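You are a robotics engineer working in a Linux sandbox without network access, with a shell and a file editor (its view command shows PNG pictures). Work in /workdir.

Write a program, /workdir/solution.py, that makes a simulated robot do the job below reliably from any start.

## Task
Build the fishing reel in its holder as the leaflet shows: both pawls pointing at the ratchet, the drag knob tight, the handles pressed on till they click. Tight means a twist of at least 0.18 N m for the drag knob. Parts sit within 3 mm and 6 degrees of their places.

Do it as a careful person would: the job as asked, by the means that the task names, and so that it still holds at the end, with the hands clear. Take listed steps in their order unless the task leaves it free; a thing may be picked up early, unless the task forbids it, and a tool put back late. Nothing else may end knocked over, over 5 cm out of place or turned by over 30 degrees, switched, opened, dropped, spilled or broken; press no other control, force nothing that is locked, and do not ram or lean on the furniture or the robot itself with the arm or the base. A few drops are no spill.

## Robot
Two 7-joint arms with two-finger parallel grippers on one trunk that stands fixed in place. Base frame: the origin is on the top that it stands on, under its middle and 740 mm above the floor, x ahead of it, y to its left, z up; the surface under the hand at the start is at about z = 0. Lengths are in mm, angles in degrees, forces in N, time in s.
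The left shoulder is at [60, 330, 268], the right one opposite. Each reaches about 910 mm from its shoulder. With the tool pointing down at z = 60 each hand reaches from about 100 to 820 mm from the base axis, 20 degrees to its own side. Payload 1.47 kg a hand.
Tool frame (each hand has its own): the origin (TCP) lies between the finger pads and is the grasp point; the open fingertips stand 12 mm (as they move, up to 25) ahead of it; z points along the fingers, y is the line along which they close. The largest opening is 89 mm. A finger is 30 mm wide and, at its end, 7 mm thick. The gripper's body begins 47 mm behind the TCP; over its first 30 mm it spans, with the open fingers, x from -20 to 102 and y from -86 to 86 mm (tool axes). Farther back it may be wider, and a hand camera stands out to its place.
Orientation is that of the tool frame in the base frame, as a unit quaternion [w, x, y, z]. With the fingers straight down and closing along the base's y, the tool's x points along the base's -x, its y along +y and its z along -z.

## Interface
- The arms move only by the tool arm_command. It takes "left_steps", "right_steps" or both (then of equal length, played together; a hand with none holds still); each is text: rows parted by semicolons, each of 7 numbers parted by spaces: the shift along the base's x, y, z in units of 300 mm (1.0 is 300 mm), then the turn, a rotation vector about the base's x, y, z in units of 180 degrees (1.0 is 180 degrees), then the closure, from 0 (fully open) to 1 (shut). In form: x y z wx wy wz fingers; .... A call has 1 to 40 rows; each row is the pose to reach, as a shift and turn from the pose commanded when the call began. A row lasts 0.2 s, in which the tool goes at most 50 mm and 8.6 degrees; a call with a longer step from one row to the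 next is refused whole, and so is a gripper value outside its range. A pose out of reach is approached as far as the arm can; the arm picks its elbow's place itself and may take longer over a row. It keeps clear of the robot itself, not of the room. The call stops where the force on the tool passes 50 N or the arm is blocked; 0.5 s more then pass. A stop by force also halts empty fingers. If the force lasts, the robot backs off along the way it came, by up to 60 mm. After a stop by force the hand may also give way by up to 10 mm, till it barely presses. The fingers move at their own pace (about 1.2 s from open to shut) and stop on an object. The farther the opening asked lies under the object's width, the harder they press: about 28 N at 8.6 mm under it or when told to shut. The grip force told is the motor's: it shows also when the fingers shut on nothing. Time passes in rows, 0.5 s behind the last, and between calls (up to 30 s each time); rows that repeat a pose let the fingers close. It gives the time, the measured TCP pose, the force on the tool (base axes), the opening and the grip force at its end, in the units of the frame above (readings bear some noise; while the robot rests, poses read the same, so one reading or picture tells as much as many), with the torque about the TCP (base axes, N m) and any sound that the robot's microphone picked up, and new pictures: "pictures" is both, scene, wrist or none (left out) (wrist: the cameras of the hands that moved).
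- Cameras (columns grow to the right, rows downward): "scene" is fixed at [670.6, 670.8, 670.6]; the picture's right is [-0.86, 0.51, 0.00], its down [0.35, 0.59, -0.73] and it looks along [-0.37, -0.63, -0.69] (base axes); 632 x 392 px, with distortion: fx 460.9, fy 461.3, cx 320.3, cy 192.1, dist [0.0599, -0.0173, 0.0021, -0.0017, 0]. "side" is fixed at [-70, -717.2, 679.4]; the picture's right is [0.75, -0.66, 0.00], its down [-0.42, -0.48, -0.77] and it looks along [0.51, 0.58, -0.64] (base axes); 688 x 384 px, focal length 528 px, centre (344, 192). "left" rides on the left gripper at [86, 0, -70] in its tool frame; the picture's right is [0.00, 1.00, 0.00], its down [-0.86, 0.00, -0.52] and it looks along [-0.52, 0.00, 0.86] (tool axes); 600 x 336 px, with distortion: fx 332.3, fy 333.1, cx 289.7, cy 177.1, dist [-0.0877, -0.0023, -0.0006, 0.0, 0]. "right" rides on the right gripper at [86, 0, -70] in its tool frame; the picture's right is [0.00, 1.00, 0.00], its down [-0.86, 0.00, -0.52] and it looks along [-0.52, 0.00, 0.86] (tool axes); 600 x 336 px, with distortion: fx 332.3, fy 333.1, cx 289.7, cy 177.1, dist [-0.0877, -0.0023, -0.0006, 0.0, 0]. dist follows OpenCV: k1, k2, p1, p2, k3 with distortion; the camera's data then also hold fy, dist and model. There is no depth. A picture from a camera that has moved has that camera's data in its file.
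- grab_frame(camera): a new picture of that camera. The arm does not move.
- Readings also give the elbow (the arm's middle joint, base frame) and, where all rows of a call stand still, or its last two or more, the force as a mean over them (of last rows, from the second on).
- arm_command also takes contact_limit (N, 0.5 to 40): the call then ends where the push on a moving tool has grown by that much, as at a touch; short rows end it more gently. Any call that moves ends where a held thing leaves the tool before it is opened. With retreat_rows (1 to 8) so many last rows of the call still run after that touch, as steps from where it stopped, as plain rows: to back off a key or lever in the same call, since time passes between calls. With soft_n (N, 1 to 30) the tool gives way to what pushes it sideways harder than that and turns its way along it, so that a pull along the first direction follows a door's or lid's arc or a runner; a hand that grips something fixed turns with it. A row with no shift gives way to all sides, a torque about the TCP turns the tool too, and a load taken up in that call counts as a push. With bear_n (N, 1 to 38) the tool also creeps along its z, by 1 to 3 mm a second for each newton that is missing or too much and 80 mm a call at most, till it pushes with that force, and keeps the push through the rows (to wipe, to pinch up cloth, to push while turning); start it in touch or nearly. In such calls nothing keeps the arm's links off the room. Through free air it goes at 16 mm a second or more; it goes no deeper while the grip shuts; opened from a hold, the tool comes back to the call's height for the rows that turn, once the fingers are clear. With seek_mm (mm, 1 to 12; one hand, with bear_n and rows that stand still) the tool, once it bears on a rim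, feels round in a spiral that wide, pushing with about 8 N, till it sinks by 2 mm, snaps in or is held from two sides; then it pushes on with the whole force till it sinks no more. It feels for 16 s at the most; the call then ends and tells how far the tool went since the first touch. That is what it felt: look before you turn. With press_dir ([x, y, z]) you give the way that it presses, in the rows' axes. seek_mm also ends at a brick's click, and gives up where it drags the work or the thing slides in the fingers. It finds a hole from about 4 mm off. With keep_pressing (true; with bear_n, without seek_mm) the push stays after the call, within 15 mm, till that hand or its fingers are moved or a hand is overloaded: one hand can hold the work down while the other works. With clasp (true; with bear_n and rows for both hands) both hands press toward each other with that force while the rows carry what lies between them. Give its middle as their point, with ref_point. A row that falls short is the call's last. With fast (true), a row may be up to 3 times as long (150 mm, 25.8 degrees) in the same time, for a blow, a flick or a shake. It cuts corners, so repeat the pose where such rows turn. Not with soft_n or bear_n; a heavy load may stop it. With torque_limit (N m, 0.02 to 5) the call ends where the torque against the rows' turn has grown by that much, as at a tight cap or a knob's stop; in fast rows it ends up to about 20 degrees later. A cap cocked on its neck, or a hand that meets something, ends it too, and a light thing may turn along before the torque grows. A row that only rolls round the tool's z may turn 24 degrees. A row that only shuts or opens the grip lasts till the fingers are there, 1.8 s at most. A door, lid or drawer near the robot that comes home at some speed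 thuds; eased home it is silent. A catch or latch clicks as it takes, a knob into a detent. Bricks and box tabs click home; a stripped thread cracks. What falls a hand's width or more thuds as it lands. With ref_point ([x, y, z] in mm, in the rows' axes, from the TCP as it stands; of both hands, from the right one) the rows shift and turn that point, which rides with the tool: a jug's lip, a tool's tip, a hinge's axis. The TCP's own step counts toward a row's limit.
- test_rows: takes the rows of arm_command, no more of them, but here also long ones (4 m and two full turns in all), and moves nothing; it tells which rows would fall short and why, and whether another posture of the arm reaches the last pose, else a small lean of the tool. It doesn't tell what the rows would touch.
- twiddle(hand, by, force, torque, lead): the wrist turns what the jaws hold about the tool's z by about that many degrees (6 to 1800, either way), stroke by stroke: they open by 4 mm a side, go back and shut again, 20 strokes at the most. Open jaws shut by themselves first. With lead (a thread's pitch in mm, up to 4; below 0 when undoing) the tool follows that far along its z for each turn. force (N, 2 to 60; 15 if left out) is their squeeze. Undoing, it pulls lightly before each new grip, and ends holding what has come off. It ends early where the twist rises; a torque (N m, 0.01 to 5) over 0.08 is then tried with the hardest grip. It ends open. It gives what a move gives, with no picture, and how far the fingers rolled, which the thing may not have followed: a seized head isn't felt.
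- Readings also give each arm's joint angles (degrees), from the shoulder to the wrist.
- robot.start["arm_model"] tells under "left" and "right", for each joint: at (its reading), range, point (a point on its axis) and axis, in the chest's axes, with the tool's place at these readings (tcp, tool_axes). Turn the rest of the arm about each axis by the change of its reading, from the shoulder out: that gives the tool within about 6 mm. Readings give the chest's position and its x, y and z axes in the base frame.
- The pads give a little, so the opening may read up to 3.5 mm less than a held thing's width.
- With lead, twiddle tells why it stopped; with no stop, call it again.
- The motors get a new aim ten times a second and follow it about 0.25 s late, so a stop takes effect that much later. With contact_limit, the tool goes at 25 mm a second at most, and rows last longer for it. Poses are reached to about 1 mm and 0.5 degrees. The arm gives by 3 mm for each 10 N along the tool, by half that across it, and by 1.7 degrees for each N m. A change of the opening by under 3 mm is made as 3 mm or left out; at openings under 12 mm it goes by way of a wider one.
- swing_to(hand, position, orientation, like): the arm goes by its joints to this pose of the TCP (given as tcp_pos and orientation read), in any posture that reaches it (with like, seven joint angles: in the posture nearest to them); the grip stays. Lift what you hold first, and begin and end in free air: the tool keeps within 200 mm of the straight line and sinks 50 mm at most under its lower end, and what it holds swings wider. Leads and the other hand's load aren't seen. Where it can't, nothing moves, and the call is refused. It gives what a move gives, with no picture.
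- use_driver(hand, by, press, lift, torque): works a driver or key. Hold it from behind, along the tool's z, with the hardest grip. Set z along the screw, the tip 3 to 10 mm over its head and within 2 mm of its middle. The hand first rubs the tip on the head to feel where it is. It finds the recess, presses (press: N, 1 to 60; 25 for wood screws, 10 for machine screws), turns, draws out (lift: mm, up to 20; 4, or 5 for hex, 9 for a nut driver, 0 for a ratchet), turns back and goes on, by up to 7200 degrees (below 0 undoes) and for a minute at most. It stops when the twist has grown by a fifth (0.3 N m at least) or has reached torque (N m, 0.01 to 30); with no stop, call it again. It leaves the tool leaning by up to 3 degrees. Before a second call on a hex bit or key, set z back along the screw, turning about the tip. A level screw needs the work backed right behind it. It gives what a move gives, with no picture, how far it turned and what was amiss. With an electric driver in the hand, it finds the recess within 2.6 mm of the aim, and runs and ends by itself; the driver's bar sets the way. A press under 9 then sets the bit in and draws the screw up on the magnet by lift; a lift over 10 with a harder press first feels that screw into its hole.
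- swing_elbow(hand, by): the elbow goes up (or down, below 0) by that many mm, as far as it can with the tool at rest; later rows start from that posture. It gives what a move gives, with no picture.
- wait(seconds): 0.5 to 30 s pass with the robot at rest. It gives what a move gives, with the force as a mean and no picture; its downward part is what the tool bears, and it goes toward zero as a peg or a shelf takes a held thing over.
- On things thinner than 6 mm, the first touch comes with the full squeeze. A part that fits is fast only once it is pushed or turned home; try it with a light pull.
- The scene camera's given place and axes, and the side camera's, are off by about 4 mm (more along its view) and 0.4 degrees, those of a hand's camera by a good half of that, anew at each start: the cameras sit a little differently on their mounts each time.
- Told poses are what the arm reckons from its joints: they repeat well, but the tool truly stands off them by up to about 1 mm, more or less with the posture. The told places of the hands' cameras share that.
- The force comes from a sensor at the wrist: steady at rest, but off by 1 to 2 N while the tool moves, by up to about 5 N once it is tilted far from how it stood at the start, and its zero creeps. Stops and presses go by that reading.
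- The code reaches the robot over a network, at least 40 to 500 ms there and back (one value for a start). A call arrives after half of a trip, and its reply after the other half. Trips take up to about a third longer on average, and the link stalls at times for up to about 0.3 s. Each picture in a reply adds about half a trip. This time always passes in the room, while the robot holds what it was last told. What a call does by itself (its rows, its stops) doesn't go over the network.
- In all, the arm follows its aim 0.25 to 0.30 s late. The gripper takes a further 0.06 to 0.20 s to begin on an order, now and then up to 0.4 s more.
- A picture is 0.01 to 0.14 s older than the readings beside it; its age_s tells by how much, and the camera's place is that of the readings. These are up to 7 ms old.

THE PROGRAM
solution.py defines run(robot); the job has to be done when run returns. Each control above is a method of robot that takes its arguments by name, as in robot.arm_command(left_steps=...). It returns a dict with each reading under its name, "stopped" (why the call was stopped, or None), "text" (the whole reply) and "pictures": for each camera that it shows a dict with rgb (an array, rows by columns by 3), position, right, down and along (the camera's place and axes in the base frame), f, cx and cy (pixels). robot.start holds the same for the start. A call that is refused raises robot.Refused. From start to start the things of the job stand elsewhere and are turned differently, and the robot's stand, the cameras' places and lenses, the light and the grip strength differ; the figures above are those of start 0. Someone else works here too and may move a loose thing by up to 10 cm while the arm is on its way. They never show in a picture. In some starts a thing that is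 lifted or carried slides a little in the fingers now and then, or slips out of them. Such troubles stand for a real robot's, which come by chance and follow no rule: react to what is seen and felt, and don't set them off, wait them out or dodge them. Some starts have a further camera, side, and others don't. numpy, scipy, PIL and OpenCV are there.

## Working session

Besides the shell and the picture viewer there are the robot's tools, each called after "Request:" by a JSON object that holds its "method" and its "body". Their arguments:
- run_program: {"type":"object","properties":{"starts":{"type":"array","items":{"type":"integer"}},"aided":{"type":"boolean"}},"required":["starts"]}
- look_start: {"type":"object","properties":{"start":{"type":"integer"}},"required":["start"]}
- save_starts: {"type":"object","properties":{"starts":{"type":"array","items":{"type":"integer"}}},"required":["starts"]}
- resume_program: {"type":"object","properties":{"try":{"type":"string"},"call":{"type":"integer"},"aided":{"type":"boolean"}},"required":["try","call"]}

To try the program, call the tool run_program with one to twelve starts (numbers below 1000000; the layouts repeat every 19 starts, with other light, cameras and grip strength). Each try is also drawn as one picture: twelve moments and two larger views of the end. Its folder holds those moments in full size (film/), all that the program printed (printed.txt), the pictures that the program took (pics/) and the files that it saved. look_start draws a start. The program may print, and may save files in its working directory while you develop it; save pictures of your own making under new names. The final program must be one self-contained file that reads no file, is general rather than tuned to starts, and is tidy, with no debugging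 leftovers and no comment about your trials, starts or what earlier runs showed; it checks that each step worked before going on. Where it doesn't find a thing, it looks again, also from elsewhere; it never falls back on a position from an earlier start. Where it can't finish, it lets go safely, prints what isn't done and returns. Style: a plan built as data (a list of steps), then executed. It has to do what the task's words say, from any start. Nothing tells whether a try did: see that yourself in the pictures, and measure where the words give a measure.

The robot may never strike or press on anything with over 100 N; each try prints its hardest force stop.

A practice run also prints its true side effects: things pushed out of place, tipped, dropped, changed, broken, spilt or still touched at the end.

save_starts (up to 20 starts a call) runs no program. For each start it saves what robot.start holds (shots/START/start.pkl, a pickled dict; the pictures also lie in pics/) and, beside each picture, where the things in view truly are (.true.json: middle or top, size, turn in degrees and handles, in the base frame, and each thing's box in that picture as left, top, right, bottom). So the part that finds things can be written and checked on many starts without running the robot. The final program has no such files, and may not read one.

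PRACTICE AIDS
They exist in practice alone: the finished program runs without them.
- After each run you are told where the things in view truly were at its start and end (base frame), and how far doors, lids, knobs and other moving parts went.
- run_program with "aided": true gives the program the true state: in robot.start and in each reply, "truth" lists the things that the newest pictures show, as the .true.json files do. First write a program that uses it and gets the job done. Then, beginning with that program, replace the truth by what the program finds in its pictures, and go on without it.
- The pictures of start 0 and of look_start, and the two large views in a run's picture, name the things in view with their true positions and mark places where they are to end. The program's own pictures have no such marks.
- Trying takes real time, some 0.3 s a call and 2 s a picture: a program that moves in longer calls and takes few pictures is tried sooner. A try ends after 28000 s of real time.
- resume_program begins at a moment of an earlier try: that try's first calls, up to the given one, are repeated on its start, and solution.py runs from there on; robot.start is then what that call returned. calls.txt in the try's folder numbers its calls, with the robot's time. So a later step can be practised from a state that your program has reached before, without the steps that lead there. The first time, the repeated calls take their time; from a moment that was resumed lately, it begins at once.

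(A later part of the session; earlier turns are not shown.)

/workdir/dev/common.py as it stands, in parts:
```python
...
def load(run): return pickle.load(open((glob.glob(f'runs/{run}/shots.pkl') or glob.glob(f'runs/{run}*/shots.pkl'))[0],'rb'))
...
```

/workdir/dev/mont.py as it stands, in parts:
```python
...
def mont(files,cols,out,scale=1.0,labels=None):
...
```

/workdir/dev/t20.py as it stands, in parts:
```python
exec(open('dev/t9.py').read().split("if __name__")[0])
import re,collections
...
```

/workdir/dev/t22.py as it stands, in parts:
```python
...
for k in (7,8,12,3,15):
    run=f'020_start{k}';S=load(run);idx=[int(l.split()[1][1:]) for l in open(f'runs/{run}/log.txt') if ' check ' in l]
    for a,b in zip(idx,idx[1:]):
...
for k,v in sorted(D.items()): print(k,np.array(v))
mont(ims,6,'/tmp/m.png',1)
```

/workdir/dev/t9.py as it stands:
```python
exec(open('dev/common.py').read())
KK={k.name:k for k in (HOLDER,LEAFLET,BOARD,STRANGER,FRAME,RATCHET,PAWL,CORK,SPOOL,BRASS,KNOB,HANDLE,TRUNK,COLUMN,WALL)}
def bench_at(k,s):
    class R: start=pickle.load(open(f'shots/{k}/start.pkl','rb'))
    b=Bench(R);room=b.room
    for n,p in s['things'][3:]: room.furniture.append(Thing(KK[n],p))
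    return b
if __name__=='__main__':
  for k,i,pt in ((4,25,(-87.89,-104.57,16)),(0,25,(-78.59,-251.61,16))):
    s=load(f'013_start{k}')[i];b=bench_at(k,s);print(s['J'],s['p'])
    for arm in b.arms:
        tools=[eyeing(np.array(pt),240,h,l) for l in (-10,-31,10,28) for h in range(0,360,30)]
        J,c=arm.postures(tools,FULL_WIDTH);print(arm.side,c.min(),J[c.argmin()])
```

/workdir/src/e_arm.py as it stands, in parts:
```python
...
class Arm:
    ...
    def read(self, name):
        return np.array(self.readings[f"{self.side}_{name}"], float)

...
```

```bash
cd /workdir; cat > dev/drops.py <<'EOF'
exec(open('dev/t9.py').read().split("if __name__")[0])
ims=[]
for run in sys.argv[1:]:
    run,*sel=run.split(':');S=load(run);L=open(f'runs/{run}/log.txt').readlines()
    D=[i for i,l in enumerate(L) if 'PRINT' in l and 'slipped' in l]
    for i in ([D[int(k)] for k in sel] or D[-1:]):
        j=int(L[i].split()[1][1:])+1;im=S[j]['pic']['rgb'][:,90:510,::-1].copy();cv2.putText(im,f'{run[4:]} #{j}',(30,20),0,.6,(255,255,255),2);ims.append(im)
mont(ims,4,'/tmp/m.png',1)
EOF
python3 dev/drops.py 023_start{40,43,45,49,55,52,42,48}; for k in 40 43 45 49 55 52; do echo == $k; awk '/DROP/{n=NR} {a[NR]=$0} END{for(i=n;i<=NR;i++) print a[i]}' runs/023_start$k/log.txt | grep -E "DROP|recogn|check|chart frame|pick look|gripped" | head -5 | cut -c14-210; done
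```

```text
== 40
02 DROP frame [362.97  82.63 127.73] [  8.95 -23.68 -12.25]
09 check frame[374.83 50.55 16.88 y-85.5 t0.0] 0.14 [0.05 0.18 0.75] 3.57 [0.14 0.09 0.09 0.03 0.03 0.05 0.08 0.08 0.09 0.07 0.08 0.07]
13 recognise [363.13  69.72  15.15] [[frame[365.70 77.89 15.15 y18.7 t0.0] 0.12] [frame[371.79 74.13 28.46 y19.8 t10.4] 0.07]] 0.40
46 chart frame [ 285.  -132.5] 0.00 0.79
50 recognise [ 285.  -132.5    0. ] [[spool[284.75 -129.38 0.00 y75.0 t0.0] 0.69] [frame[279.43 -130.42 -0.00 y-26.2 t0.0] 0.19] [frame[281.05 -129.11 4.30 y-26.3 t3.5] 0.11]] 0.82
== 43
03 DROP frame [296.95 152.31 133.8 ] [ 17.05 -17.58  -4.3 ]
10 check frame[375.80 49.38 16.91 y-85.2 t0.0] 0.20 [0.24 0.28 1.17] 4.69 [0.2  0.13 0.13 0.15 0.12 0.14 0.16 0.13 0.13 0.15 0.15 0.14]
17 recognise [315.82 140.25  14.89] [[frame[311.04 154.25 14.89 y-65.7 t0.0] 0.11] [frame[314.84 143.15 30.93 y76.1 t16.6] 0.03]] 0.35
50 chart frame [ 395. -115.] 0.00 0.82
54 recognise [ 395. -115.    0.] [[spool[395.27 -115.62 0.00 y120.4 t0.0] 0.74] [frame[394.40 -120.92 0.00 y-78.9 t0.0] 0.21] [frame[396.44 -119.52 5.27 y-79.1 t3.4] 0.11]] 0.83
== 45
01 DROP frame [307.96 -31.74 142.18] [ 35.42 -11.16 -14.8 ]
08 check frame[375.22 -50.44 16.39 y-89.3 t0.0] 0.15 [ 0.19 -0.18  0.58] 0.35 [0.15 0.1  0.09 0.11 0.08 0.1  0.13 0.09 0.08 0.12 0.08 0.1 ]
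45 chart frame [ 500.  -187.5] 0.00 0.80
49 recognise [ 500.  -187.5    0. ] [[spool[496.46 -184.95 0.00 y-8.4 t0.0] 0.76] [frame[501.50 -185.87 0.00 y6.2 t0.0] 0.19] [frame[501.15 -185.34 2.06 y4.8 t3.1] 0.11]] 0.84
53 recognise [465. 170.   0.] [[spool[463.64 169.70 0.00 y68.3 t0.0] 0.05] [frame[465.04 162.76 -0.00 y25.0 t0.0] 0.05] [frame[463.03 173.80 15.34 y23.7 t19.2] -0.02]] 0.35
== 49
18 DROP frame [ 374.71 -150.22  145.92] [ 0.  0. -2.]
25 check frame[374.46 -149.70 17.17 y-89.7 t0.0] 0.16 [-0.01 -0.39  1.65] -0.55 [0.16 0.08 0.09 0.11 0.1  0.08 0.09 0.07 0.05 0.06 0.12 0.09]
29 recognise [ 356.56 -157.85   14.59] [[frame[351.89 -166.32 14.59 y-110.2 t0.0] 0.18] [frame[359.89 -164.43 22.43 y70.2 t9.3] 0.08]] 0.37
62 chart frame [ 380.  -522.5] 36.00 0.87
66 recognise [ 380.  -522.5    0. ] [[spool[380.47 -517.20 0.00 y69.3 t0.0] 0.66] [frame[377.09 -512.82 0.00 y-11.1 t0.0] 0.21] [frame[376.88 -518.22 7.94 y-95.7 t7.8] 0.06]] 0.80
== 55
06 DROP frame [374.38 -48.44 150.4 ] [ 0.  0. -2.]
13 check frame[375.16 -50.51 14.40 y-92.2 t0.0] 0.22 [ 0.22  0.29 -1.48] -2.21 [0.22 0.11 0.09 0.11 0.08 0.09 0.12 0.1  0.1  0.14 0.09 0.11]
20 recognise [374.67 -54.72  14.58] [[frame[378.13 -61.81 14.58 y158.7 t0.0] 0.16] [frame[385.88 -57.58 29.25 y159.3 t11.9] 0.08]] 0.38
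53 chart frame [ 377.5 -227.5] 90.00 0.82
57 recognise [ 377.5 -227.5    0. ] [[spool[379.25 -226.44 0.00 y33.4 t0.0] 0.78] [frame[375.91 -230.44 0.00 y-105.5 t0.0] 0.21] [frame[380.36 -226.23 10.58 y-55.7 t7.1] 0.13]] 0.82
== 52
55 DROP ratchet [353.15  58.35 117.59] [-21.52 -49.    -7.03]
62 check ratchet[325.38 -0.81 19.86 y-82.1 t0.0] 0.09 [-0.12 -0.03 -0.02] 7.66 [0.09 0.09 0.09]
66 recognise [347.17  40.14  20.06] [[ratchet[345.33 46.33 20.06 y6.9 t0.0] 0.30] [ratchet[346.19 44.98 33.06 y-170.3 t180.0] 0.29] [ratchet[345.37 46.49 25.34 y7.4 t6.0] 0.25] [ratchet[346.73 42.8
66 recognise [346.69  40.98  15.06] [[ratchet[345.78 45.97 28.06 y-173.0 t180.0] 0.28] [ratchet[344.70 47.11 15.06 y6.3 t0.0] 0.28] [ratchet[345.02 47.03 23.11 y7.8 t7.6] 0.25] [ratchet[345.13 46.0
03 recognise [ 403.98 -174.87    0.  ] [[drag knob[401.13 -172.67 0.00 y-0.8 t0.0] 0.45] [cork washer[399.14 -178.40 0.00 y0.0 t0.0] 0.17] [ratchet[404.77 -167.50 16.23 y-132.8 t90.0] 0.17] [ratche
```

View /tmp/m.png

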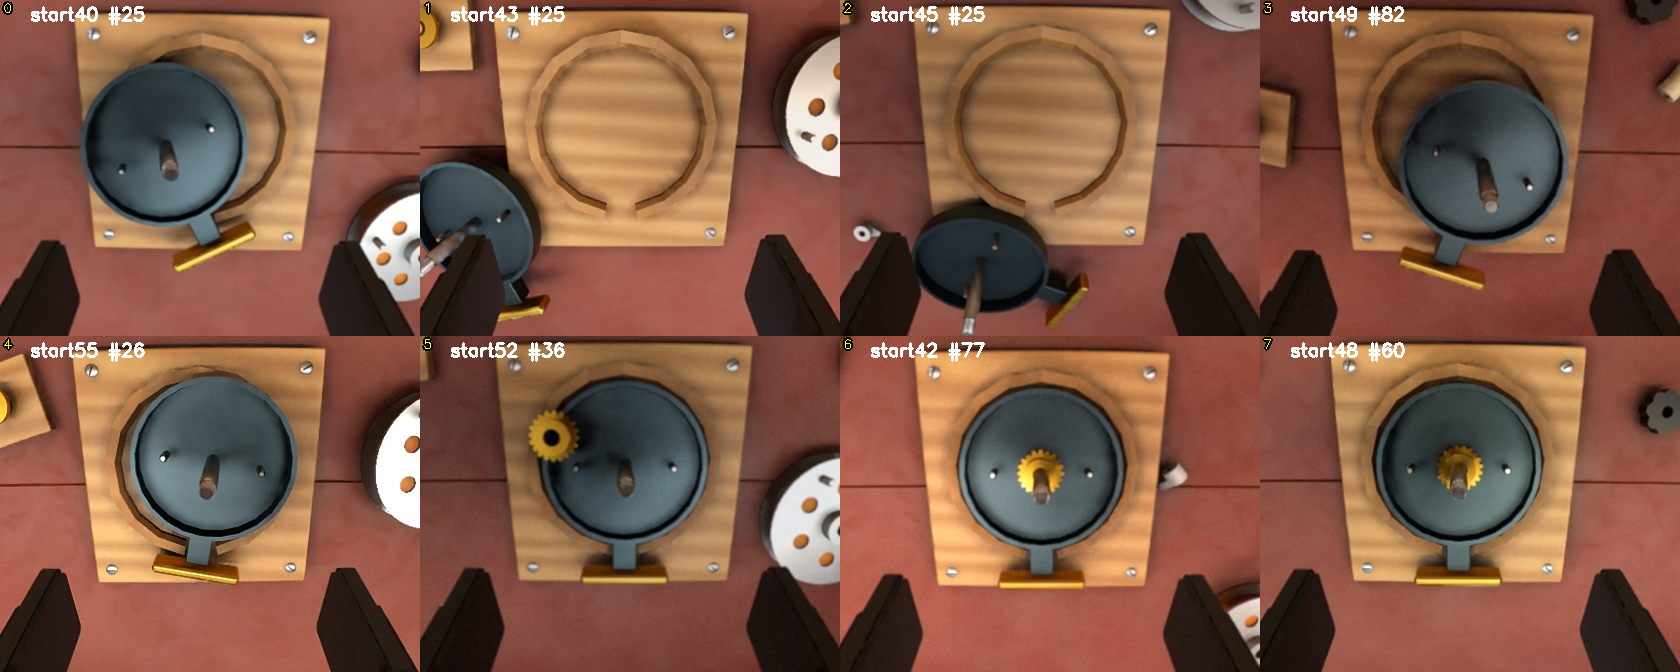

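```bash
cd /workdir && wc -l src/* && cat src/a_base.py src/b_shapes.py
```

```text
   86 src/a_base.py
  270 src/b_shapes.py
  103 src/c_kin.py
  288 src/d_vision.py
  271 src/e_arm.py
  366 src/f_job.py
  298 src/g_plan.py
   44 src/z_dev.py
 1726 total
"""Builds the fishing reel in its holder, as the leaflet shows.

Units are mm, degrees, N and N m. Poses are 4 x 4 matrices in the base frame.
The job is the list PLAN at the end of this file; run() works through it.
"""
from dataclasses import dataclass

import cv2
import numpy as np
from scipy.ndimage import gaussian_filter1d
from scipy.sparse.csgraph import dijkstra
from scipy.spatial.transform import Rotation

inv = np.linalg.inv
norm = np.linalg.norm


class Trouble(Exception):
    """Something did not go as it should; the step at hand may be tried again."""


class NoWay(Trouble):
    """An arm cannot get to where it was to go."""


# ---------------------------------------------------------------- poses

def shift(x=0.0, y=0.0, z=0.0):
    T = np.eye(4)
    T[:3, 3] = x, y, z
    return T


def turn(x=0.0, y=0.0, z=0.0):
    """The turn by a rotation vector."""
    T = np.eye(4)
    T[:3, :3] = Rotation.from_rotvec([x, y, z], degrees=True).as_matrix()
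    return T


def flat(x, y, z=0.0, yaw=0.0):
    return shift(x, y, z) @ turn(z=yaw)


def nudge(step):
    """The pose for three shifts followed by a rotation vector."""
    return shift(*step[:3]) @ turn(*step[3:])


def pointing(point, head, lean=0.0):
    """The tool at a point, fingers down, with its camera toward the heading.

    A positive lean tips the wrist over to the camera's side.
    """
    return flat(*point, head) @ turn(y=lean) @ turn(x=180)


def apply(T, points):
    return np.asarray(points, float) @ T[:3, :3].T + T[:3, 3]


def rotvec(T):
    return Rotation.from_matrix(T[..., :3, :3]).as_rotvec(degrees=True)


def yaw_of(T):
    return np.degrees(np.arctan2(T[1, 0], T[0, 0]))


def heading_of(tool):
    return np.degrees(np.arctan2(tool[0, 1], -tool[1, 1]))


def tilt_of(T):
    return np.degrees(np.arccos(np.clip(T[2, 2], -1, 1)))


def wrap(angle, period=360):
    return (angle + period / 2) % period - period / 2


def polar(radius, angle):
    angle = np.radians(angle)
    return np.stack([radius * np.cos(angle), radius * np.sin(angle)], -1)


# ---------------------------------------------------------------- shapes

def circle(x, y, radius, z):
    """Points along a level circle and the tangents there."""
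    count = int(np.clip(4 * radius, 12, 96))
    angles = (np.arange(count) + 0.5) * 360 / count
    return (np.c_[polar(radius, angles) + (x, y), np.full(count, z)],
            np.c_[polar(1, angles + 90), np.zeros(count)])


def segment(start, end):
    """Points along a straight edge and the tangents there."""
    span = np.subtract(end, start)
    count = int(np.clip(norm(span) / 1.5, 1, 24))
    steps = (np.arange(count)[:, None] + 0.5) / count
    return start + steps * span, np.tile(span / norm(span), (count, 1))


def rectangle(x0, x1, y0, y1):
    return [(x0, y0), (x1, y0), (x1, y1), (x0, y1)]


class Turned:
    """A solid of revolution about an upright axis; its profile is (radius, height) from the bottom up."""

    def __init__(self, profile, at=(0, 0), bore=0.0, smooth=()):
        self.radii, self.heights = np.array(profile, float).T
        self.at, self.bore = np.array(at, float), bore
        self.low, self.high = self.heights[0], self.heights[-1]
        self.rings = [circle(*at, *point) for i, point in enumerate(profile) if i not in smooth]
        if bore:
            self.rings += [circle(*at, bore, self.low), circle(*at, bore, self.high)]

    def edges(self, eye):
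        """The rims, and the flanks as they stand out for an eye at that place."""
        edges = list(self.rings)
        away = eye[:2] - self.at
        toward = np.degrees(np.arctan2(away[1], away[0]))
        for r0, r1, z0, z1 in zip(self.radii, self.radii[1:], self.heights, self.heights[1:]):
            if z1 - z0 >= 2:
                cosine = (r0 + (r1 - r0) / (z1 - z0) * (eye[2] - z0)) / max(norm(away), 1e-6)
                if abs(cosine) < 1:
                    for angle in toward + np.array([-1, 1]) * np.degrees(np.arccos(cosine)):
                        edges.append(segment(np.r_[self.at + polar(r0, angle), z0],
                                             np.r_[self.at + polar(r1, angle), z1]))
        return edges

    def holds(self, points):
        """Which points lie inside, by a little."""
        out = np.hypot(points[:, 0] - self.at[0], points[:, 1] - self.at[1])
        z = points[:, 2]
        return ((z > self.low + 0.2) & (z < self.high - 0.2) & (out > (self.bore + 0.25 if self.bore else -1))
                & (out < np.interp(z, self.heights, self.radii) - 0.25))

    def gap(self, points):
        out = norm(points[..., :2] - self.at, axis=-1)
        out = np.maximum(out - self.radii.max(), self.bore - out)
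        return box_gap(out, np.maximum(points[..., 2] - self.high, self.low - points[..., 2]))

    def slabs(self):
        """Clouds of points whose convex hulls make up the solid."""
        rings = [np.c_[self.at + polar(r, np.arange(0, 360, 15)), np.full(24, z)]
                 for r, z in zip(self.radii, self.heights)]
        return [np.vstack(pair) for pair in zip(rings, rings[1:])]


class Prism:
    """An upright prism over any outline."""

    def __init__(self, outline, low, high):
        self.outline, self.low, self.high = np.array(outline, float), low, high
        self.corner = self.outline.min(0)
        self.size = self.outline.max(0) - self.corner
        self.sides = list(zip(self.outline, np.roll(self.outline, -1, 0)))
        self.rims = [segment(np.r_[a, z], np.r_[b, z]) for a, b in self.sides for z in (low, high)]
        plan = np.zeros((np.ceil(self.size * 8).astype(int) + 1)[::-1], np.uint8)
        cv2.fillPoly(plan, [np.round((self.outline - self.corner) * 8).astype(np.int32)], 1)
        self.plan = cv2.erode(plan, np.ones((5, 5)), borderValue=0) > 0

    def edges(self, eye):
        return self.rims

    def holds(self, points):
        cells = (points[:, :2] - self.corner) * 8
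        inside = ((points[:, 2] > self.low + 0.2) & (points[:, 2] < self.high - 0.2)
                  & (cells > 0).all(1) & (cells < self.size * 8).all(1))
        column, row = np.round(cells[inside]).astype(int).T
        inside[inside] = self.plan[row, column]
        return inside

    def gap(self, points):
        out = np.abs(points[..., :2] - self.corner - self.size / 2) - self.size / 2
        return box_gap(box_gap(out[..., 0], out[..., 1]),
                       np.maximum(points[..., 2] - self.high, self.low - points[..., 2]))

    def slabs(self):
        return [np.array([(*point, z) for point in self.outline for z in (self.low, self.high)])]


def box_gap(a, b):
    return np.hypot(np.maximum(a, 0), np.maximum(b, 0)) + np.minimum(np.maximum(a, b), 0)


class Shape:
    """Solids, circles (x, y, radius, z) that are marked on them, and plainer solids to keep clear of."""

    def __init__(self, *solids, marks=(), bulk=()):
        self.solids = solids
        self.bulk = bulk or solids
        self.marks = [circle(*mark) for mark in marks]
        self.slabs = [slab for solid in solids for slab in solid.slabs()]
        self.cloud = np.vstack(self.slabs)
        self.height = self.cloud[:, 2].max()
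        self.radius = norm(self.cloud[:, :2], axis=1).max()
        self.middle = np.array([0, 0, self.height / 2])

    def edges(self, eye):
        edges = self.marks + [edge for solid in self.solids for edge in solid.edges(eye)]
        return np.vstack([edge[0] for edge in edges]), np.vstack([edge[1] for edge in edges])

    def holds(self, points):
        inside = (points[:, 2] < self.height) & (np.abs(points[:, :2]).max(1) < self.radius) & (points[:, 2] > 0)
        near = points[inside]
        inside[inside] = np.any([solid.holds(near) for solid in self.solids], 0)
        return inside

    def gap(self, points):
        return np.min([solid.gap(points) for solid in self.bulk], 0)

    def resting(self, pose):
        """The pose, shifted till the shape touches the table with its middle over the origin."""
        return shift(*-apply(pose, self.middle)[:2], -apply(pose, self.cloud)[:, 2].min()) @ pose


def star(radii, lobes):
    return polar(np.tile(radii, lobes), np.linspace(0, 360, lobes * len(radii), endpoint=False))


def arc(inner, outer):
    """The outline of the holder's ring, which is open toward -x."""
    angles = np.linspace(-169, 169, 17)
    return np.vstack([polar(outer, angles), polar(inner, angles[::-1])])


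@dataclass(frozen=True)
class Lie:
    """A way in which a part comes to rest other than upright, and how it is turned on from there."""
    tilt: float
    width: float                        # between the fingers
    reach: float                        # the height on its axis up to which the fingertips reach
    then: float                         # the tilt at which it is let go
    spin: float = 0.0                   # its turn about its own axis
    head: float = 0.0                   # the hand's heading from that axis, to take it from above


@dataclass(frozen=True, eq=False)
class Kind:
    """A sort of thing: how it looks, how it is gripped when it stands upright, and how else it can lie."""
    name: str
    shape: Shape
    period: float = 0                   # it looks the same after this turn; 0 if it is round
    tone: str = ""                      # yellow, dark or pale
    floor: float = 0.0                  # the height of a level face that a part can fall on
    width: float = 0.0                  # between the fingers
    tips: float = 0.0                   # the fingertips' height over its bottom
    heads: range = range(0, 360, 15)    # the hand's headings on it
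    round_from: float = 0.0             # the height from which any heading would do
    lies: tuple = ()

    def yaws(self, step):
        """Turns about its axis at which it looks different."""
        return np.arange(0, self.period, min(step, self.period / 3)) if self.period else [0]

    def rests(self, upset):
        """Its poses at rest over the origin: a list of turns for upright and, if it may be upset, for each lie."""
        for tilt, spin in [(0, 0)] + [(lie.tilt, lie.spin) for lie in self.lies if upset]:
            pose = self.shape.resting(turn(y=tilt) @ turn(z=spin))
            yaws = range(0, 360, 15) if tilt % 180 else self.yaws(min(15, 400 / self.shape.radius))
            yield [turn(z=yaw) @ pose for yaw in yaws]


HOLDER = Kind("holder", Shape(
    Prism(rectangle(-94.35, 79.3, -84.35, 84.35), 0, 15),
    Prism(arc(59.6, 66.8), 16, 24), Prism(arc(56.55, 60.6), 16, 20),
    marks=[(x, y, 4.3, 17.1) for x in (-81.75, 66.7) for y in (-71.75, 71.75)],
    bulk=[Prism(rectangle(-95, 80, -85, 85), 0, 17), Turned([(67, 16), (67, 24)], bore=55.5)]),
    period=360, floor=15)
LEAFLET = Kind("leaflet", Shape(
    *[Prism(rectangle(z / 2 - 96.5, 96.5, -210, 210), z, z + 33) for z in range(0, 264, 33)]), period=360)
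BOARD = Kind("peg board", Shape(
    Prism(rectangle(-65, 65, -28, 28), 0, 10),
    *[Turned([(3.5, 10), (3.5, 24)], (x, 0)) for x in (-35, 35)]), period=180)
STRANGER = Kind("thing not yet known", Shape(Turned([(20, 0), (20, 32)])))

FRAME = Kind("frame", Shape(
    Turned([(54.8, 0), (54.8, 15.8)], bore=51.4), Turned([(51.4, 0), (51.4, 4)]),
    Turned([(4.95, 4), (4.95, 62), (4.15, 62.5), (4.15, 71), (3.1, 72.8)], smooth=(2, 3)),
    *[Turned([(2.45, 4), (2.45, 16.2), (1.5, 17.7)], (x, 0), smooth=(1,)) for x in (-32.4, 32.4)],
    Prism(rectangle(-8, 8, -75.3, -55), 4, 14.6), Prism(rectangle(-31.2, 31.2, -79.5, -75.3), 9.2, 27)),
    period=360, floor=4, width=10, tips=35)
RATCHET = Kind("ratchet", Shape(
    Prism(star([14.2, 16.4], 22), 0, 6.5), Turned([(11, 6.5), (11, 13)], bore=5.3),
    bulk=[Turned([(16, 0), (16, 6.5)]), Turned([(11, 6.5), (11, 13)])]),
    period=360 / 22, tone="yellow", width=22, tips=7.5, lies=(Lie(90, 32, 0, 25), Lie(180, 32, 7, 89)))
PAWL = Kind("pawl", Shape(
    Turned([(6.9, 0), (6.9, 12)], bore=2.75), Prism([(5, -4.7), (14.8, -0.9), (14.8, 0.9), (5, 4.7)], 0, 6)),
    period=360, tone="pale", width=14, tips=3, heads=range(0, 360, 180), round_from=7,
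    lies=(Lie(90, 13, 7.6, 25, spin=66, head=90), Lie(90, 13, 7.6, 25, spin=-66, head=90), Lie(180, 14, 8, 110)))
CORK = Kind("cork washer", Shape(Turned([(17.85, 0), (17.85, 5)], bore=5.4)), tone="yellow", width=36, tips=-0.5)
SPOOL = Kind("spool", Shape(
    Turned([(51, 0), (51, 3)]), Turned([(36, 3), (36, 22)]), Turned([(51, 22), (51, 25)]),
    Turned([(12, 25), (12, 35)], bore=5.4),
    *[Turned([(2.9, 25), (2.9, 35), (1.9, 37)], (x, 0), smooth=(1,)) for x in (-40, 40)],
    marks=[(*polar(29, angle), 6.3, 25) for angle in range(30, 360, 60)]),
    period=180, floor=25, width=24, tips=26.5)
BRASS = Kind("brass washer", Shape(Turned([(12.87, 0), (12.87, 4)], bore=5.4)), tone="yellow", width=26, tips=-1)
KNOB = Kind("drag knob", Shape(
    Turned([(11, 0), (11, 4)], bore=4.2), Prism(star([13.3, 15.2, 16.0, 15.2], 8), 4, 16), marks=[(0, 0, 4.2, 16)]),
    period=45, tone="dark", width=31, tips=5, heads=range(0, 360, 45), lies=(Lie(90, 31, 5, 25), Lie(180, 31, 12, 100)))
HANDLE = Kind("handle", Shape(
    Turned([(7.4, 0), (7.5, 14), (8.5, 22), (6, 26)], smooth=(1,)), marks=[(0, 0, 3, 0)]),
    tone="pale", width=17, tips=10, lies=(Lie(88, 17, 15, 0),))

SMALL = (RATCHET, PAWL, CORK, BRASS, KNOB, HANDLE)
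ALIKE = {STRANGER: SMALL, FRAME: (FRAME, SPOOL), SPOOL: (FRAME, SPOOL), BOARD: (BOARD,)}     # what a glimpse may be
PEGS = [shift(x, 0, 20) for x in (-35, 35)]


@dataclass(eq=False)
class Thing:
    """One thing of a kind, at a pose."""
    kind: Kind
    pose: np.ndarray

    @property
    def shape(self):
        return self.kind.shape

    @property
    def middle(self):
        return apply(self.pose, self.shape.middle)

    @property
    def bottom(self):
        return apply(self.pose, self.shape.cloud)[:, 2].min()

    @property
    def lie(self):
        """How it lies, or None if it stands upright."""
        return next((lie for lie in self.kind.lies if abs(lie.tilt - tilt_of(self.pose)) < 45), None)

    @property
    def lean(self):
        """By how much it is tilted more than it would be on something level."""
        return tilt_of(self.pose) - (self.lie.tilt if self.lie else 0)

    @property
    def at_rest(self):
        """Its pose over the origin, if it lay the same way on the table."""
        axis = np.cross(self.pose[:3, 2], (0, 0, 1))
        return self.shape.resting(turn(*self.lean * axis / (norm(axis) + 1e-9)) @ self.pose)

    @property
    def width(self):
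        return (self.lie or self.kind).width

    def gap(self, points):
        return self.shape.gap(apply(inv(self.pose), points))
```

```bash
cd /workdir && cat src/c_kin.py src/e_arm.py
```

```text
# ---------------------------------------------------------------- the robot's body

FULL_WIDTH = 88.9
WRIST = np.array([0, 0, -247])


def fingertip(width):
    """How far the fingertips stand ahead of the TCP at an opening."""
    return np.sqrt(55 ** 2 - (width / 2 - 9) ** 2) - 29.7


def hand_balls(width):
    """Balls (x, y, z, radius in the tool frame) that cover a hand."""
    tip, half = fingertip(width), width / 2
    balls = [(-45, 0, -90, 18), (-45, 0, -112, 18), (94, 0, -83, 24), (62, 0, -112, 18)]
    for side in (-1, 1):
        balls += [(x, side * (half + 4), tip - up, 4) for x in (-11.5, -4, 4, 11.5) for up in (4, 11)]
        balls += [(x, side * (half + 7), tip - up, 7.5) for x in (-8, 8) for up in (22, 35, 48)]
        balls += [(0, side * (half + 16), -38, 13), (0, side * (half + 28), -58, 16),
                  (0, side * 14, -85, 38), (0, side * 10, -115, 38)]
    return np.array(balls, float)


class Chain:
    """The kinematics of one arm. All methods take stacks of postures."""

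    def __init__(self, model, chest):
        self.at = np.array(model["at"], float)
        self.low, self.high = np.array(model["range"], float).T
        self.points = apply(chest, model["point"])
        self.axes = np.array(model["axis"]) @ chest[:3, :3].T
        self.axes /= norm(self.axes, axis=1, keepdims=True)
        self.twists = np.zeros((7, 4, 4))
        self.twists[:, :3, :3] = np.cross(np.eye(3), self.axes[:, None])
        self.twists[:, :3, 3] = np.cross(self.points, self.axes)
        self.tool = chest @ shift(*model["tcp"])
        self.tool[:3, :3] = chest[:3, :3] @ np.transpose(model["tool_axes"])
        self.shoulder = self.points[0]
        self.sense = np.sign(self.axes[0, 2])

    def azimuth(self, point):
        return np.degrees(np.arctan2(point[1] - self.shoulder[1], point[0] - self.shoulder[0]))

    def forward(self, joints):
        """The tool's poses, and a point and the axis of each joint."""
        angles = np.radians(joints - self.at)[..., None, None]
        links = np.eye(4) + np.sin(angles) * self.twists + (1 - np.cos(angles)) * (self.twists @ self.twists)
        for i in range(1, 7):
            links[:, i] = links[:, i - 1] @ links[:, i]
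        turns = links[..., :3, :3]
        points = (turns @ self.points[..., None])[..., 0] + links[..., :3, 3]
        return links[:, 6] @ self.tool, points, (turns @ self.axes[..., None])[..., 0]

    def solve(self, goals, seeds, margin=4):
        """Postures near the seeds that reach the goals, and which of them do."""
        joints = np.clip(seeds, self.low + margin, self.high - margin)
        for left in range(24, 0, -1):
            tools, points, axes = self.forward(joints)
            askew = np.degrees(np.cross(tools[:, :3, :3], goals[:, :3, :3], axis=1).sum(2)) / 2
            error = np.c_[goals[:, :3, 3] - tools[:, :3, 3], 3 * askew]
            J = np.concatenate([np.radians(np.cross(axes, tools[:, None, :3, 3] - points)), 3 * axes], 2)
            pull = 0.3 * (seeds - joints) * (left > 8)
            free = np.ones_like(joints)
            for _ in range(2):
                K = J * free[..., None]
                rest = error - np.einsum("nij,ni->nj", K, pull)
                gain = np.linalg.solve(K.transpose(0, 2, 1) @ K + 0.05 * np.eye(6), rest[..., None])
                step = free * pull + (K @ gain)[..., 0]
                free = 1.0 - (((joints <= self.low + margin) & (step < 0))
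                              | ((joints >= self.high - margin) & (step > 0)))
            step *= 25 / np.maximum(np.abs(step).max(1, keepdims=True), 25)
            joints = np.clip(joints + step, self.low + margin, self.high - margin)
        return joints, norm((goals - tools)[:, :3] * (100, 100, 100, 1), axis=(1, 2)) < 1.5

    def seeds(self, goal):
        """Postures to solve from: with the whole arm in one upright plane and, near the shoulder, the wrist turned over."""
        azimuth = self.azimuth(apply(goal, WRIST))
        swivel, roll = self.sense * azimuth, -self.sense * wrap(heading_of(goal) - azimuth)
        seeds = [(swivel, 0, 0, 130, 0, 50, roll)]
        if norm(goal[:2, 3] - self.shoulder[:2]) < 260:
            seeds += [(swivel + 20 * side, 0, -15 * side, 140, 170 * side, -40, wrap(roll + 180)) for side in (-1, 1)]
        return np.array(seeds)

    def balls(self, joints, width, load=()):
        """Balls that cover the upper arm, forearm, wrist, hand and its load: centres and radii."""
        tools, points, axes = self.forward(joints)
        elbow, wrist = points[:, 3], points[:, 4]
        forearm = wrist + axes[:, 4] * np.sum((elbow - wrist) * axes[:, 4], 1, keepdims=True)
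        neck = tools[:, :3, 3] + tools[:, :3, :3] @ WRIST
        centres = [points[:, 0] + t * (elbow - points[:, 0]) for t in np.linspace(0.2, 1, 5)]
        centres += [forearm + t * (wrist - forearm) for t in np.linspace(0, 1, 7)]
        centres += [neck + d * tools[:, :3, 2] for d in (0, 40, 80)]
        hand = np.vstack([hand_balls(width), np.reshape(load, (-1, 4))])
        in_room = hand[:, :3] @ tools[:, :3, :3].transpose(0, 2, 1) + tools[:, None, :3, 3]
        return np.concatenate([np.stack(centres, 1), in_room], 1), np.r_[[56] * 5, [48] * 7, [44] * 3, hand[:, 3]]


def oddness(joints):
    """How far postures are from the plain one or from that with the wrist turned over, and how near to end stops."""
    _, _, upper, elbow, fore, _, roll = np.abs(joints).T
    return upper + np.minimum(fore, 200 - fore) + 2 * np.maximum(roll - 120, 0) + 6 * np.maximum(elbow - 163, 0)


# ---------------------------------------------------------------- the room and the arms

CARRY = 110     # height at which fingertips and loads pass over all that lies on the table
CAMERA = np.array([86.0, 0.0, -70.0])
SIGHT = np.array([-0.517, 0.0, 0.856])
TRUNK = Kind("trunk", Shape(Turned([(62, 0), (62, 120)]), Prism(rectangle(-200, 25, -28, 28), 120, 700)))
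COLUMN = Kind("arm's column", Shape(Turned([(68, 0), (68, 15)]), Turned([(60, 15), (60, 340)])))
WALL = Kind("wall", Shape(Prism(rectangle(0, 20, -800, 800), 0, 900)))


class Room:
    """What is known to stand about. Things on the table are glimpsed at first, and loose once seen from close by."""

    def __init__(self):
        self.body = [Thing(TRUNK, np.eye(4))]
        self.furniture = []
        self.glimpsed = []
        self.loose = []
        self.reel = []
        self.expected = []          # the part that should be on the reel now, till a look shows whether it is
        self.chart = None
        self.dropped = set()        # the kinds of which a part has fallen
        self.fallen = None          # the kind of a part that has left the hand and was not looked for yet
        self.portrait = None        # the last view of the reel with all in order, and the arm that took it
        self.before = {}            # for each kind, that view from before one was first picked up

    @property
    def things(self):
        return self.body + self.furniture + self.glimpsed + self.loose + self.reel + self.expected

    def gap(self, centres, radii, skip=()):
        """The least gap between each set of balls and the things."""
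        gaps = [thing.gap(centres) - radii for thing in self.things if thing not in skip]
        return np.min(gaps + [np.where(radii > 10, centres[..., 2] - radii, np.inf)], (0, 2))

    def free_spots(self, near, skip):
        """Places on the table with bare top all round, nearest first and well apart."""
        bare = cv2.distanceTransform(self.chart.bare, cv2.DIST_L2, 5)
        spots = np.array([(x, y, 0.0) for x in range(200, 560, 20) for y in range(-440, 441, 20)])
        column, row = self.chart.project(spots).astype(int).T
        room = np.minimum(bare[row, column] * self.chart.CELL, self.gap(spots[:, None], np.zeros(1), [skip]))
        needed = np.clip(np.sort(room)[-12] - skip.shape.radius, 8, 35) + skip.shape.radius
        chosen = []
        for spot in sorted(spots[room >= needed], key=lambda spot: norm(spot - near)):
            if all(norm(spot - other) > 70 for other in chosen):
                chosen.append(spot)
        return chosen[:6]


class Arm:
    """One arm with its gripper and camera."""

    def __init__(self, robot, side, readings, room):
        self.robot, self.side, self.readings, self.room = robot, side, readings, room
        chest = shift(*readings["chest position"])
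        chest[:3, :3] = np.transpose(readings["chest axes"])
        self.chain = Chain(readings["arm_model"][side], chest)
        self.outward = np.sign(self.chain.shoulder[1])
        self.column = Thing(COLUMN, shift(*self.chain.shoulder[:2]))
        self.home = pointing((150, 570 * self.outward, 330), 0)
        self.parked = self.chain.solve(self.home[None], self.chain.seeds(self.home)[:1])[0][0]
        self.other = None
        self.offset = np.zeros(3)       # from the TCP as it reads to where the camera's told place puts it
        self.aim = self.tool
        self.opening = FULL_WIDTH
        self.camera = inv(self.tool) @ camera_pose(readings["pictures"][side])
        self.mount = np.eye(4)
        self.load = None
        self.in_hand = None
        self.taken_as = None            # the load as it lay when it was picked up
        self.refused = []
        self.snapped = False
        room.body.append(self.column)

    def read(self, name):
        return np.array(self.readings[f"{self.side}_{name}"], float)

    @property
    def tool(self):
        T = shift(*self.read("tcp_pos") + self.offset)
        T[:3, :3] = Rotation.from_quat(np.roll(self.read("orientation"), -1)).as_matrix()
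        return T

    def look(self):
        """A picture, taken once the arm has come to rest."""
        self.take_reply(self.robot.wait(seconds=0.5))
        picture = self.robot.grab_frame(camera=self.side)["pictures"][self.side]
        view = View(picture, self.camera, self.mount, float(self.read("width")))
        change = 0.7 * (view.tool - self.tool)[:3, 3]
        self.offset += change
        self.aim = shift(*change) @ self.aim
        if self.load:
            self.load.pose = view.tool @ self.in_hand
        return view

    def take_reply(self, reply):
        """Notes the readings and returns why the call was stopped, if it was."""
        self.readings.update(reply)
        self.snapped |= "snap" in reply.get("heard", "")
        if reply["stopped"]:
            self.aim = self.tool
        if self.load:
            self.load.pose = self.tool @ self.in_hand
            if self.read("width") < self.taken_as.width - 5:
                self.room.fallen, self.load = self.load.kind, None
                raise Trouble(f"the {self.room.fallen.name} slipped out of the fingers")
        return reply["stopped"]

    def rows(self, way, spin, count, **options):
        """Shifts and turns the tool evenly, in so many rows; returns why it was stopped, if it was."""
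        calls = int(np.ceil(count / 40))
        count = int(np.ceil(count / calls))
        step = np.r_[way, spin] / calls
        text = "; ".join(" ".join(f"{value:.6f}" for value in (*step * (i + 1) / count / np.repeat([300, 180], 3),
                                                                 1 - self.opening / FULL_WIDTH)) for i in range(count))
        for _ in range(calls):
            reply = self.robot.arm_command(**{f"{self.side}_steps": text}, **options)
            self.aim = shift(*self.aim[:3, 3] + step[:3]) @ turn(*step[3:]) @ shift(*-self.aim[:3, 3]) @ self.aim
            if self.take_reply(reply):
                return reply["stopped"]
        return None

    def slide(self, pose, pace=15, **options):
        """Goes straight to a pose close by, at most pace mm a row; returns why it was stopped, if it was."""
        way, spin = pose[:3, 3] - self.aim[:3, 3], rotvec(pose @ inv(self.aim))
        return self.rows(way, spin, np.ceil(max(norm(way) / pace, norm(spin) / 6, 1)), **options)

    def grip(self, opening):
        self.opening = min(opening, FULL_WIDTH)
        self.rows(np.zeros(3), np.zeros(3), 1)

    def headroom(self, tool):
        """How far the tool has to rise from a pose till fingertips and load are at carrying height."""
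        points = [(x, 0, 25) for x in (-15, 15)]
        if self.load:
            points = np.vstack([points, apply(self.in_hand, self.load.shape.cloud)])
        return max(CARRY - apply(tool, points)[:, 2].min(), 0)

    def rise(self):
        """Goes straight up to carrying height."""
        if self.headroom(self.aim) > 3:
            self.slide(shift(z=self.headroom(self.aim)) @ self.aim)
            if self.headroom(self.tool) > 6:
                self.aim = self.tool
            if self.headroom(self.tool) > 40:
                raise NoWay("the hand was held back")

    def gap(self, joints, width, load=(), skip=()):
        """The least gap between the arm and the room or the other arm, which is given a wide berth, for each posture."""
        centres, radii = self.chain.balls(joints, width, load)
        others, sizes = self.other.chain.balls(self.other.parked[None], FULL_WIDTH)
        between = norm(centres[:, :, None] - others[:, :15], axis=3) - radii[:, None] - sizes[:15]
        return np.min([self.room.gap(centres[:, 5:], radii[5:], skip), between.min((1, 2)) - 90,
                       (self.other.column.gap(centres) - radii).min(1) - 60,
                       (self.column.gap(centres) - radii)[:, 12:15].min(1) - 42,
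                       self.room.gap(centres[:, :5], radii[:5], [self.column])], 0)

    def postures(self, tools, width, skip=()):
        """For each tool pose, the posture at carrying height over it, and a cost: inf if the way down is not clear."""
        seeds = [self.chain.seeds(tool) for tool in tools]
        owner = np.repeat(np.arange(len(tools)), list(map(len, seeds)))
        goals, joints = np.array(tools)[owner], np.vstack(seeds)
        rises = np.array([self.headroom(tool) for tool in tools])[owner]
        gaps = np.full(len(goals), 100.0)
        for _ in range(3):
            alive = np.flatnonzero(gaps > 0)
            if len(alive):
                joints[alive], reached = self.chain.solve(goals[alive], joints[alive])
                gaps[alive] = np.minimum(gaps[alive], np.where(reached, self.gap(joints[alive], width, skip=skip), -1))
                goals[:, 2, 3] += rises / 2
        costs = oddness(joints)
        costs = np.where((gaps > 0) & (costs < 170) & (np.abs(joints[:, 6]) < 165),
                         costs + 1500 / (np.abs(gaps) + 10), np.inf)
        for posture in self.refused:
            costs[np.abs(joints - posture).max(1) < 25] = np.inf
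        best = np.lexsort((costs, owner))[np.searchsorted(owner, np.arange(len(tools)))]
        return joints[best], costs[best]

    def route(self, goal):
        """Postures on a short, clear way to the goal, picked from some that are strewn about the direct one."""
        start = self.read("joint angles")
        load = np.zeros((0, 4))
        if self.load:
            load = np.insert(apply(self.in_hand, self.load.shape.cloud[::4]), 3, 4, axis=1)

        def gaps(joints):
            centres, radii = self.chain.balls(joints, self.opening, load)
            return np.minimum(self.gap(joints, self.opening, load), (centres[..., 2] - radii).min(1) - 70)

        random = np.random.default_rng(len(self.refused))
        stops = start + random.uniform(0, 1, (300, 1)) * (goal - start)
        stops += random.normal((0, -15, 0, -8, 0, 0, 0), (30, 20, 15, 15, 25, 20, 20), (300, 7))
        stops = np.clip(stops, self.chain.low + 15, np.minimum(self.chain.high - 15, 155))
        stops = np.vstack([start, goal, stops[gaps(stops) > 45][:80]])
        needed = min(gaps(stops[:2]).min() - 2, 15)
        lengths = norm(stops[:, None] - stops, axis=2) + 60
        for _ in range(150):
            distance, onward = dijkstra(lengths, indices=1, return_predecessors=True)
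            if distance[0] == np.inf:
                break
            path = [0]
            while path[-1] != 1:
                path.append(onward[path[-1]])
            blocked = [(a, b) for a, b in zip(path, path[1:]) if gaps(np.linspace(stops[a], stops[b], 30)).min() < needed]
            if not blocked:
                return stops[path[1:]]
            for a, b in blocked:
                lengths[a, b] = lengths[b, a] = np.inf
        note("no way", self.side, start, goal, needed)
        raise NoWay("there is no clear way for the arm")

    def swing(self, joints, pose=None, splits=3):
        """Goes by the joints to a posture: in two halves if the tool would swing wide or the robot finds no way."""
        start = self.read("joint angles")
        tools = self.chain.forward(np.linspace(start, joints, 9))[0]
        track = tools[:, :3, 3]
        wide = (norm(track - np.linspace(track[0], track[-1], 9), axis=1).max() > 170
                or track[:, 2].min() < track[[0, -1], 2].min() - 35)
        pose = tools[-1] if pose is None else pose
        reply = None
        if not (wide and splits):
            quaternion = np.roll(Rotation.from_matrix(pose[:3, :3]).as_quat(), 1)
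            try:
                reply = self.robot.swing_to(hand=self.side, position=(pose[:3, 3] - self.offset).tolist(),
                                            orientation=quaternion.tolist(), like=joints.tolist())
            except self.robot.Refused as refusal:
                note("refused", self.side, start, joints, refusal)
                if not splits:
                    raise NoWay(f"the arm cannot go there: {refusal}") from refusal
        if reply is None:
            self.swing((start + joints) / 2, None, splits - 1)
            self.swing(joints, pose, splits - 1)
            return
        self.aim = pose.copy()
        if self.take_reply(reply):
            raise NoWay(f"the arm was stopped on its way: {reply['stopped']}")
        note("went", self.side, joints.round(), (self.read("joint angles") - joints).round())

    def go(self, tool, joints=None):
        """Goes to a tool pose, or to carrying height over it, with the other arm out of the way."""
        if tool is not self.home:
            self.other.park()
        pose = shift(z=self.headroom(tool)) @ tool
        if joints is None:
            (joints,), (cost,) = self.postures([pose], self.opening)
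            if cost == np.inf:
                raise NoWay("a pose is out of the arm's reach")
        self.rise()
        try:
            for stop in self.route(joints)[:-1]:
                self.swing(stop)
            self.swing(joints, pose)
        except NoWay:
            self.refused.append(joints)
            raise

    @property
    def idle(self):
        return norm(self.aim[:3, 3] - self.home[:3, 3]) < 20

    def park(self):
        if not self.idle:
            self.go(self.home, self.parked)


def eyeing(point, distance, head, lean):
    """The tool's pose from which its camera has a point at that distance, a little above the picture's middle."""
    tool = pointing((0, 0, 0), head, lean)
    return shift(*point - apply(tool, CAMERA + distance * (SIGHT + (0.1, 0, 0.06)))) @ tool
```

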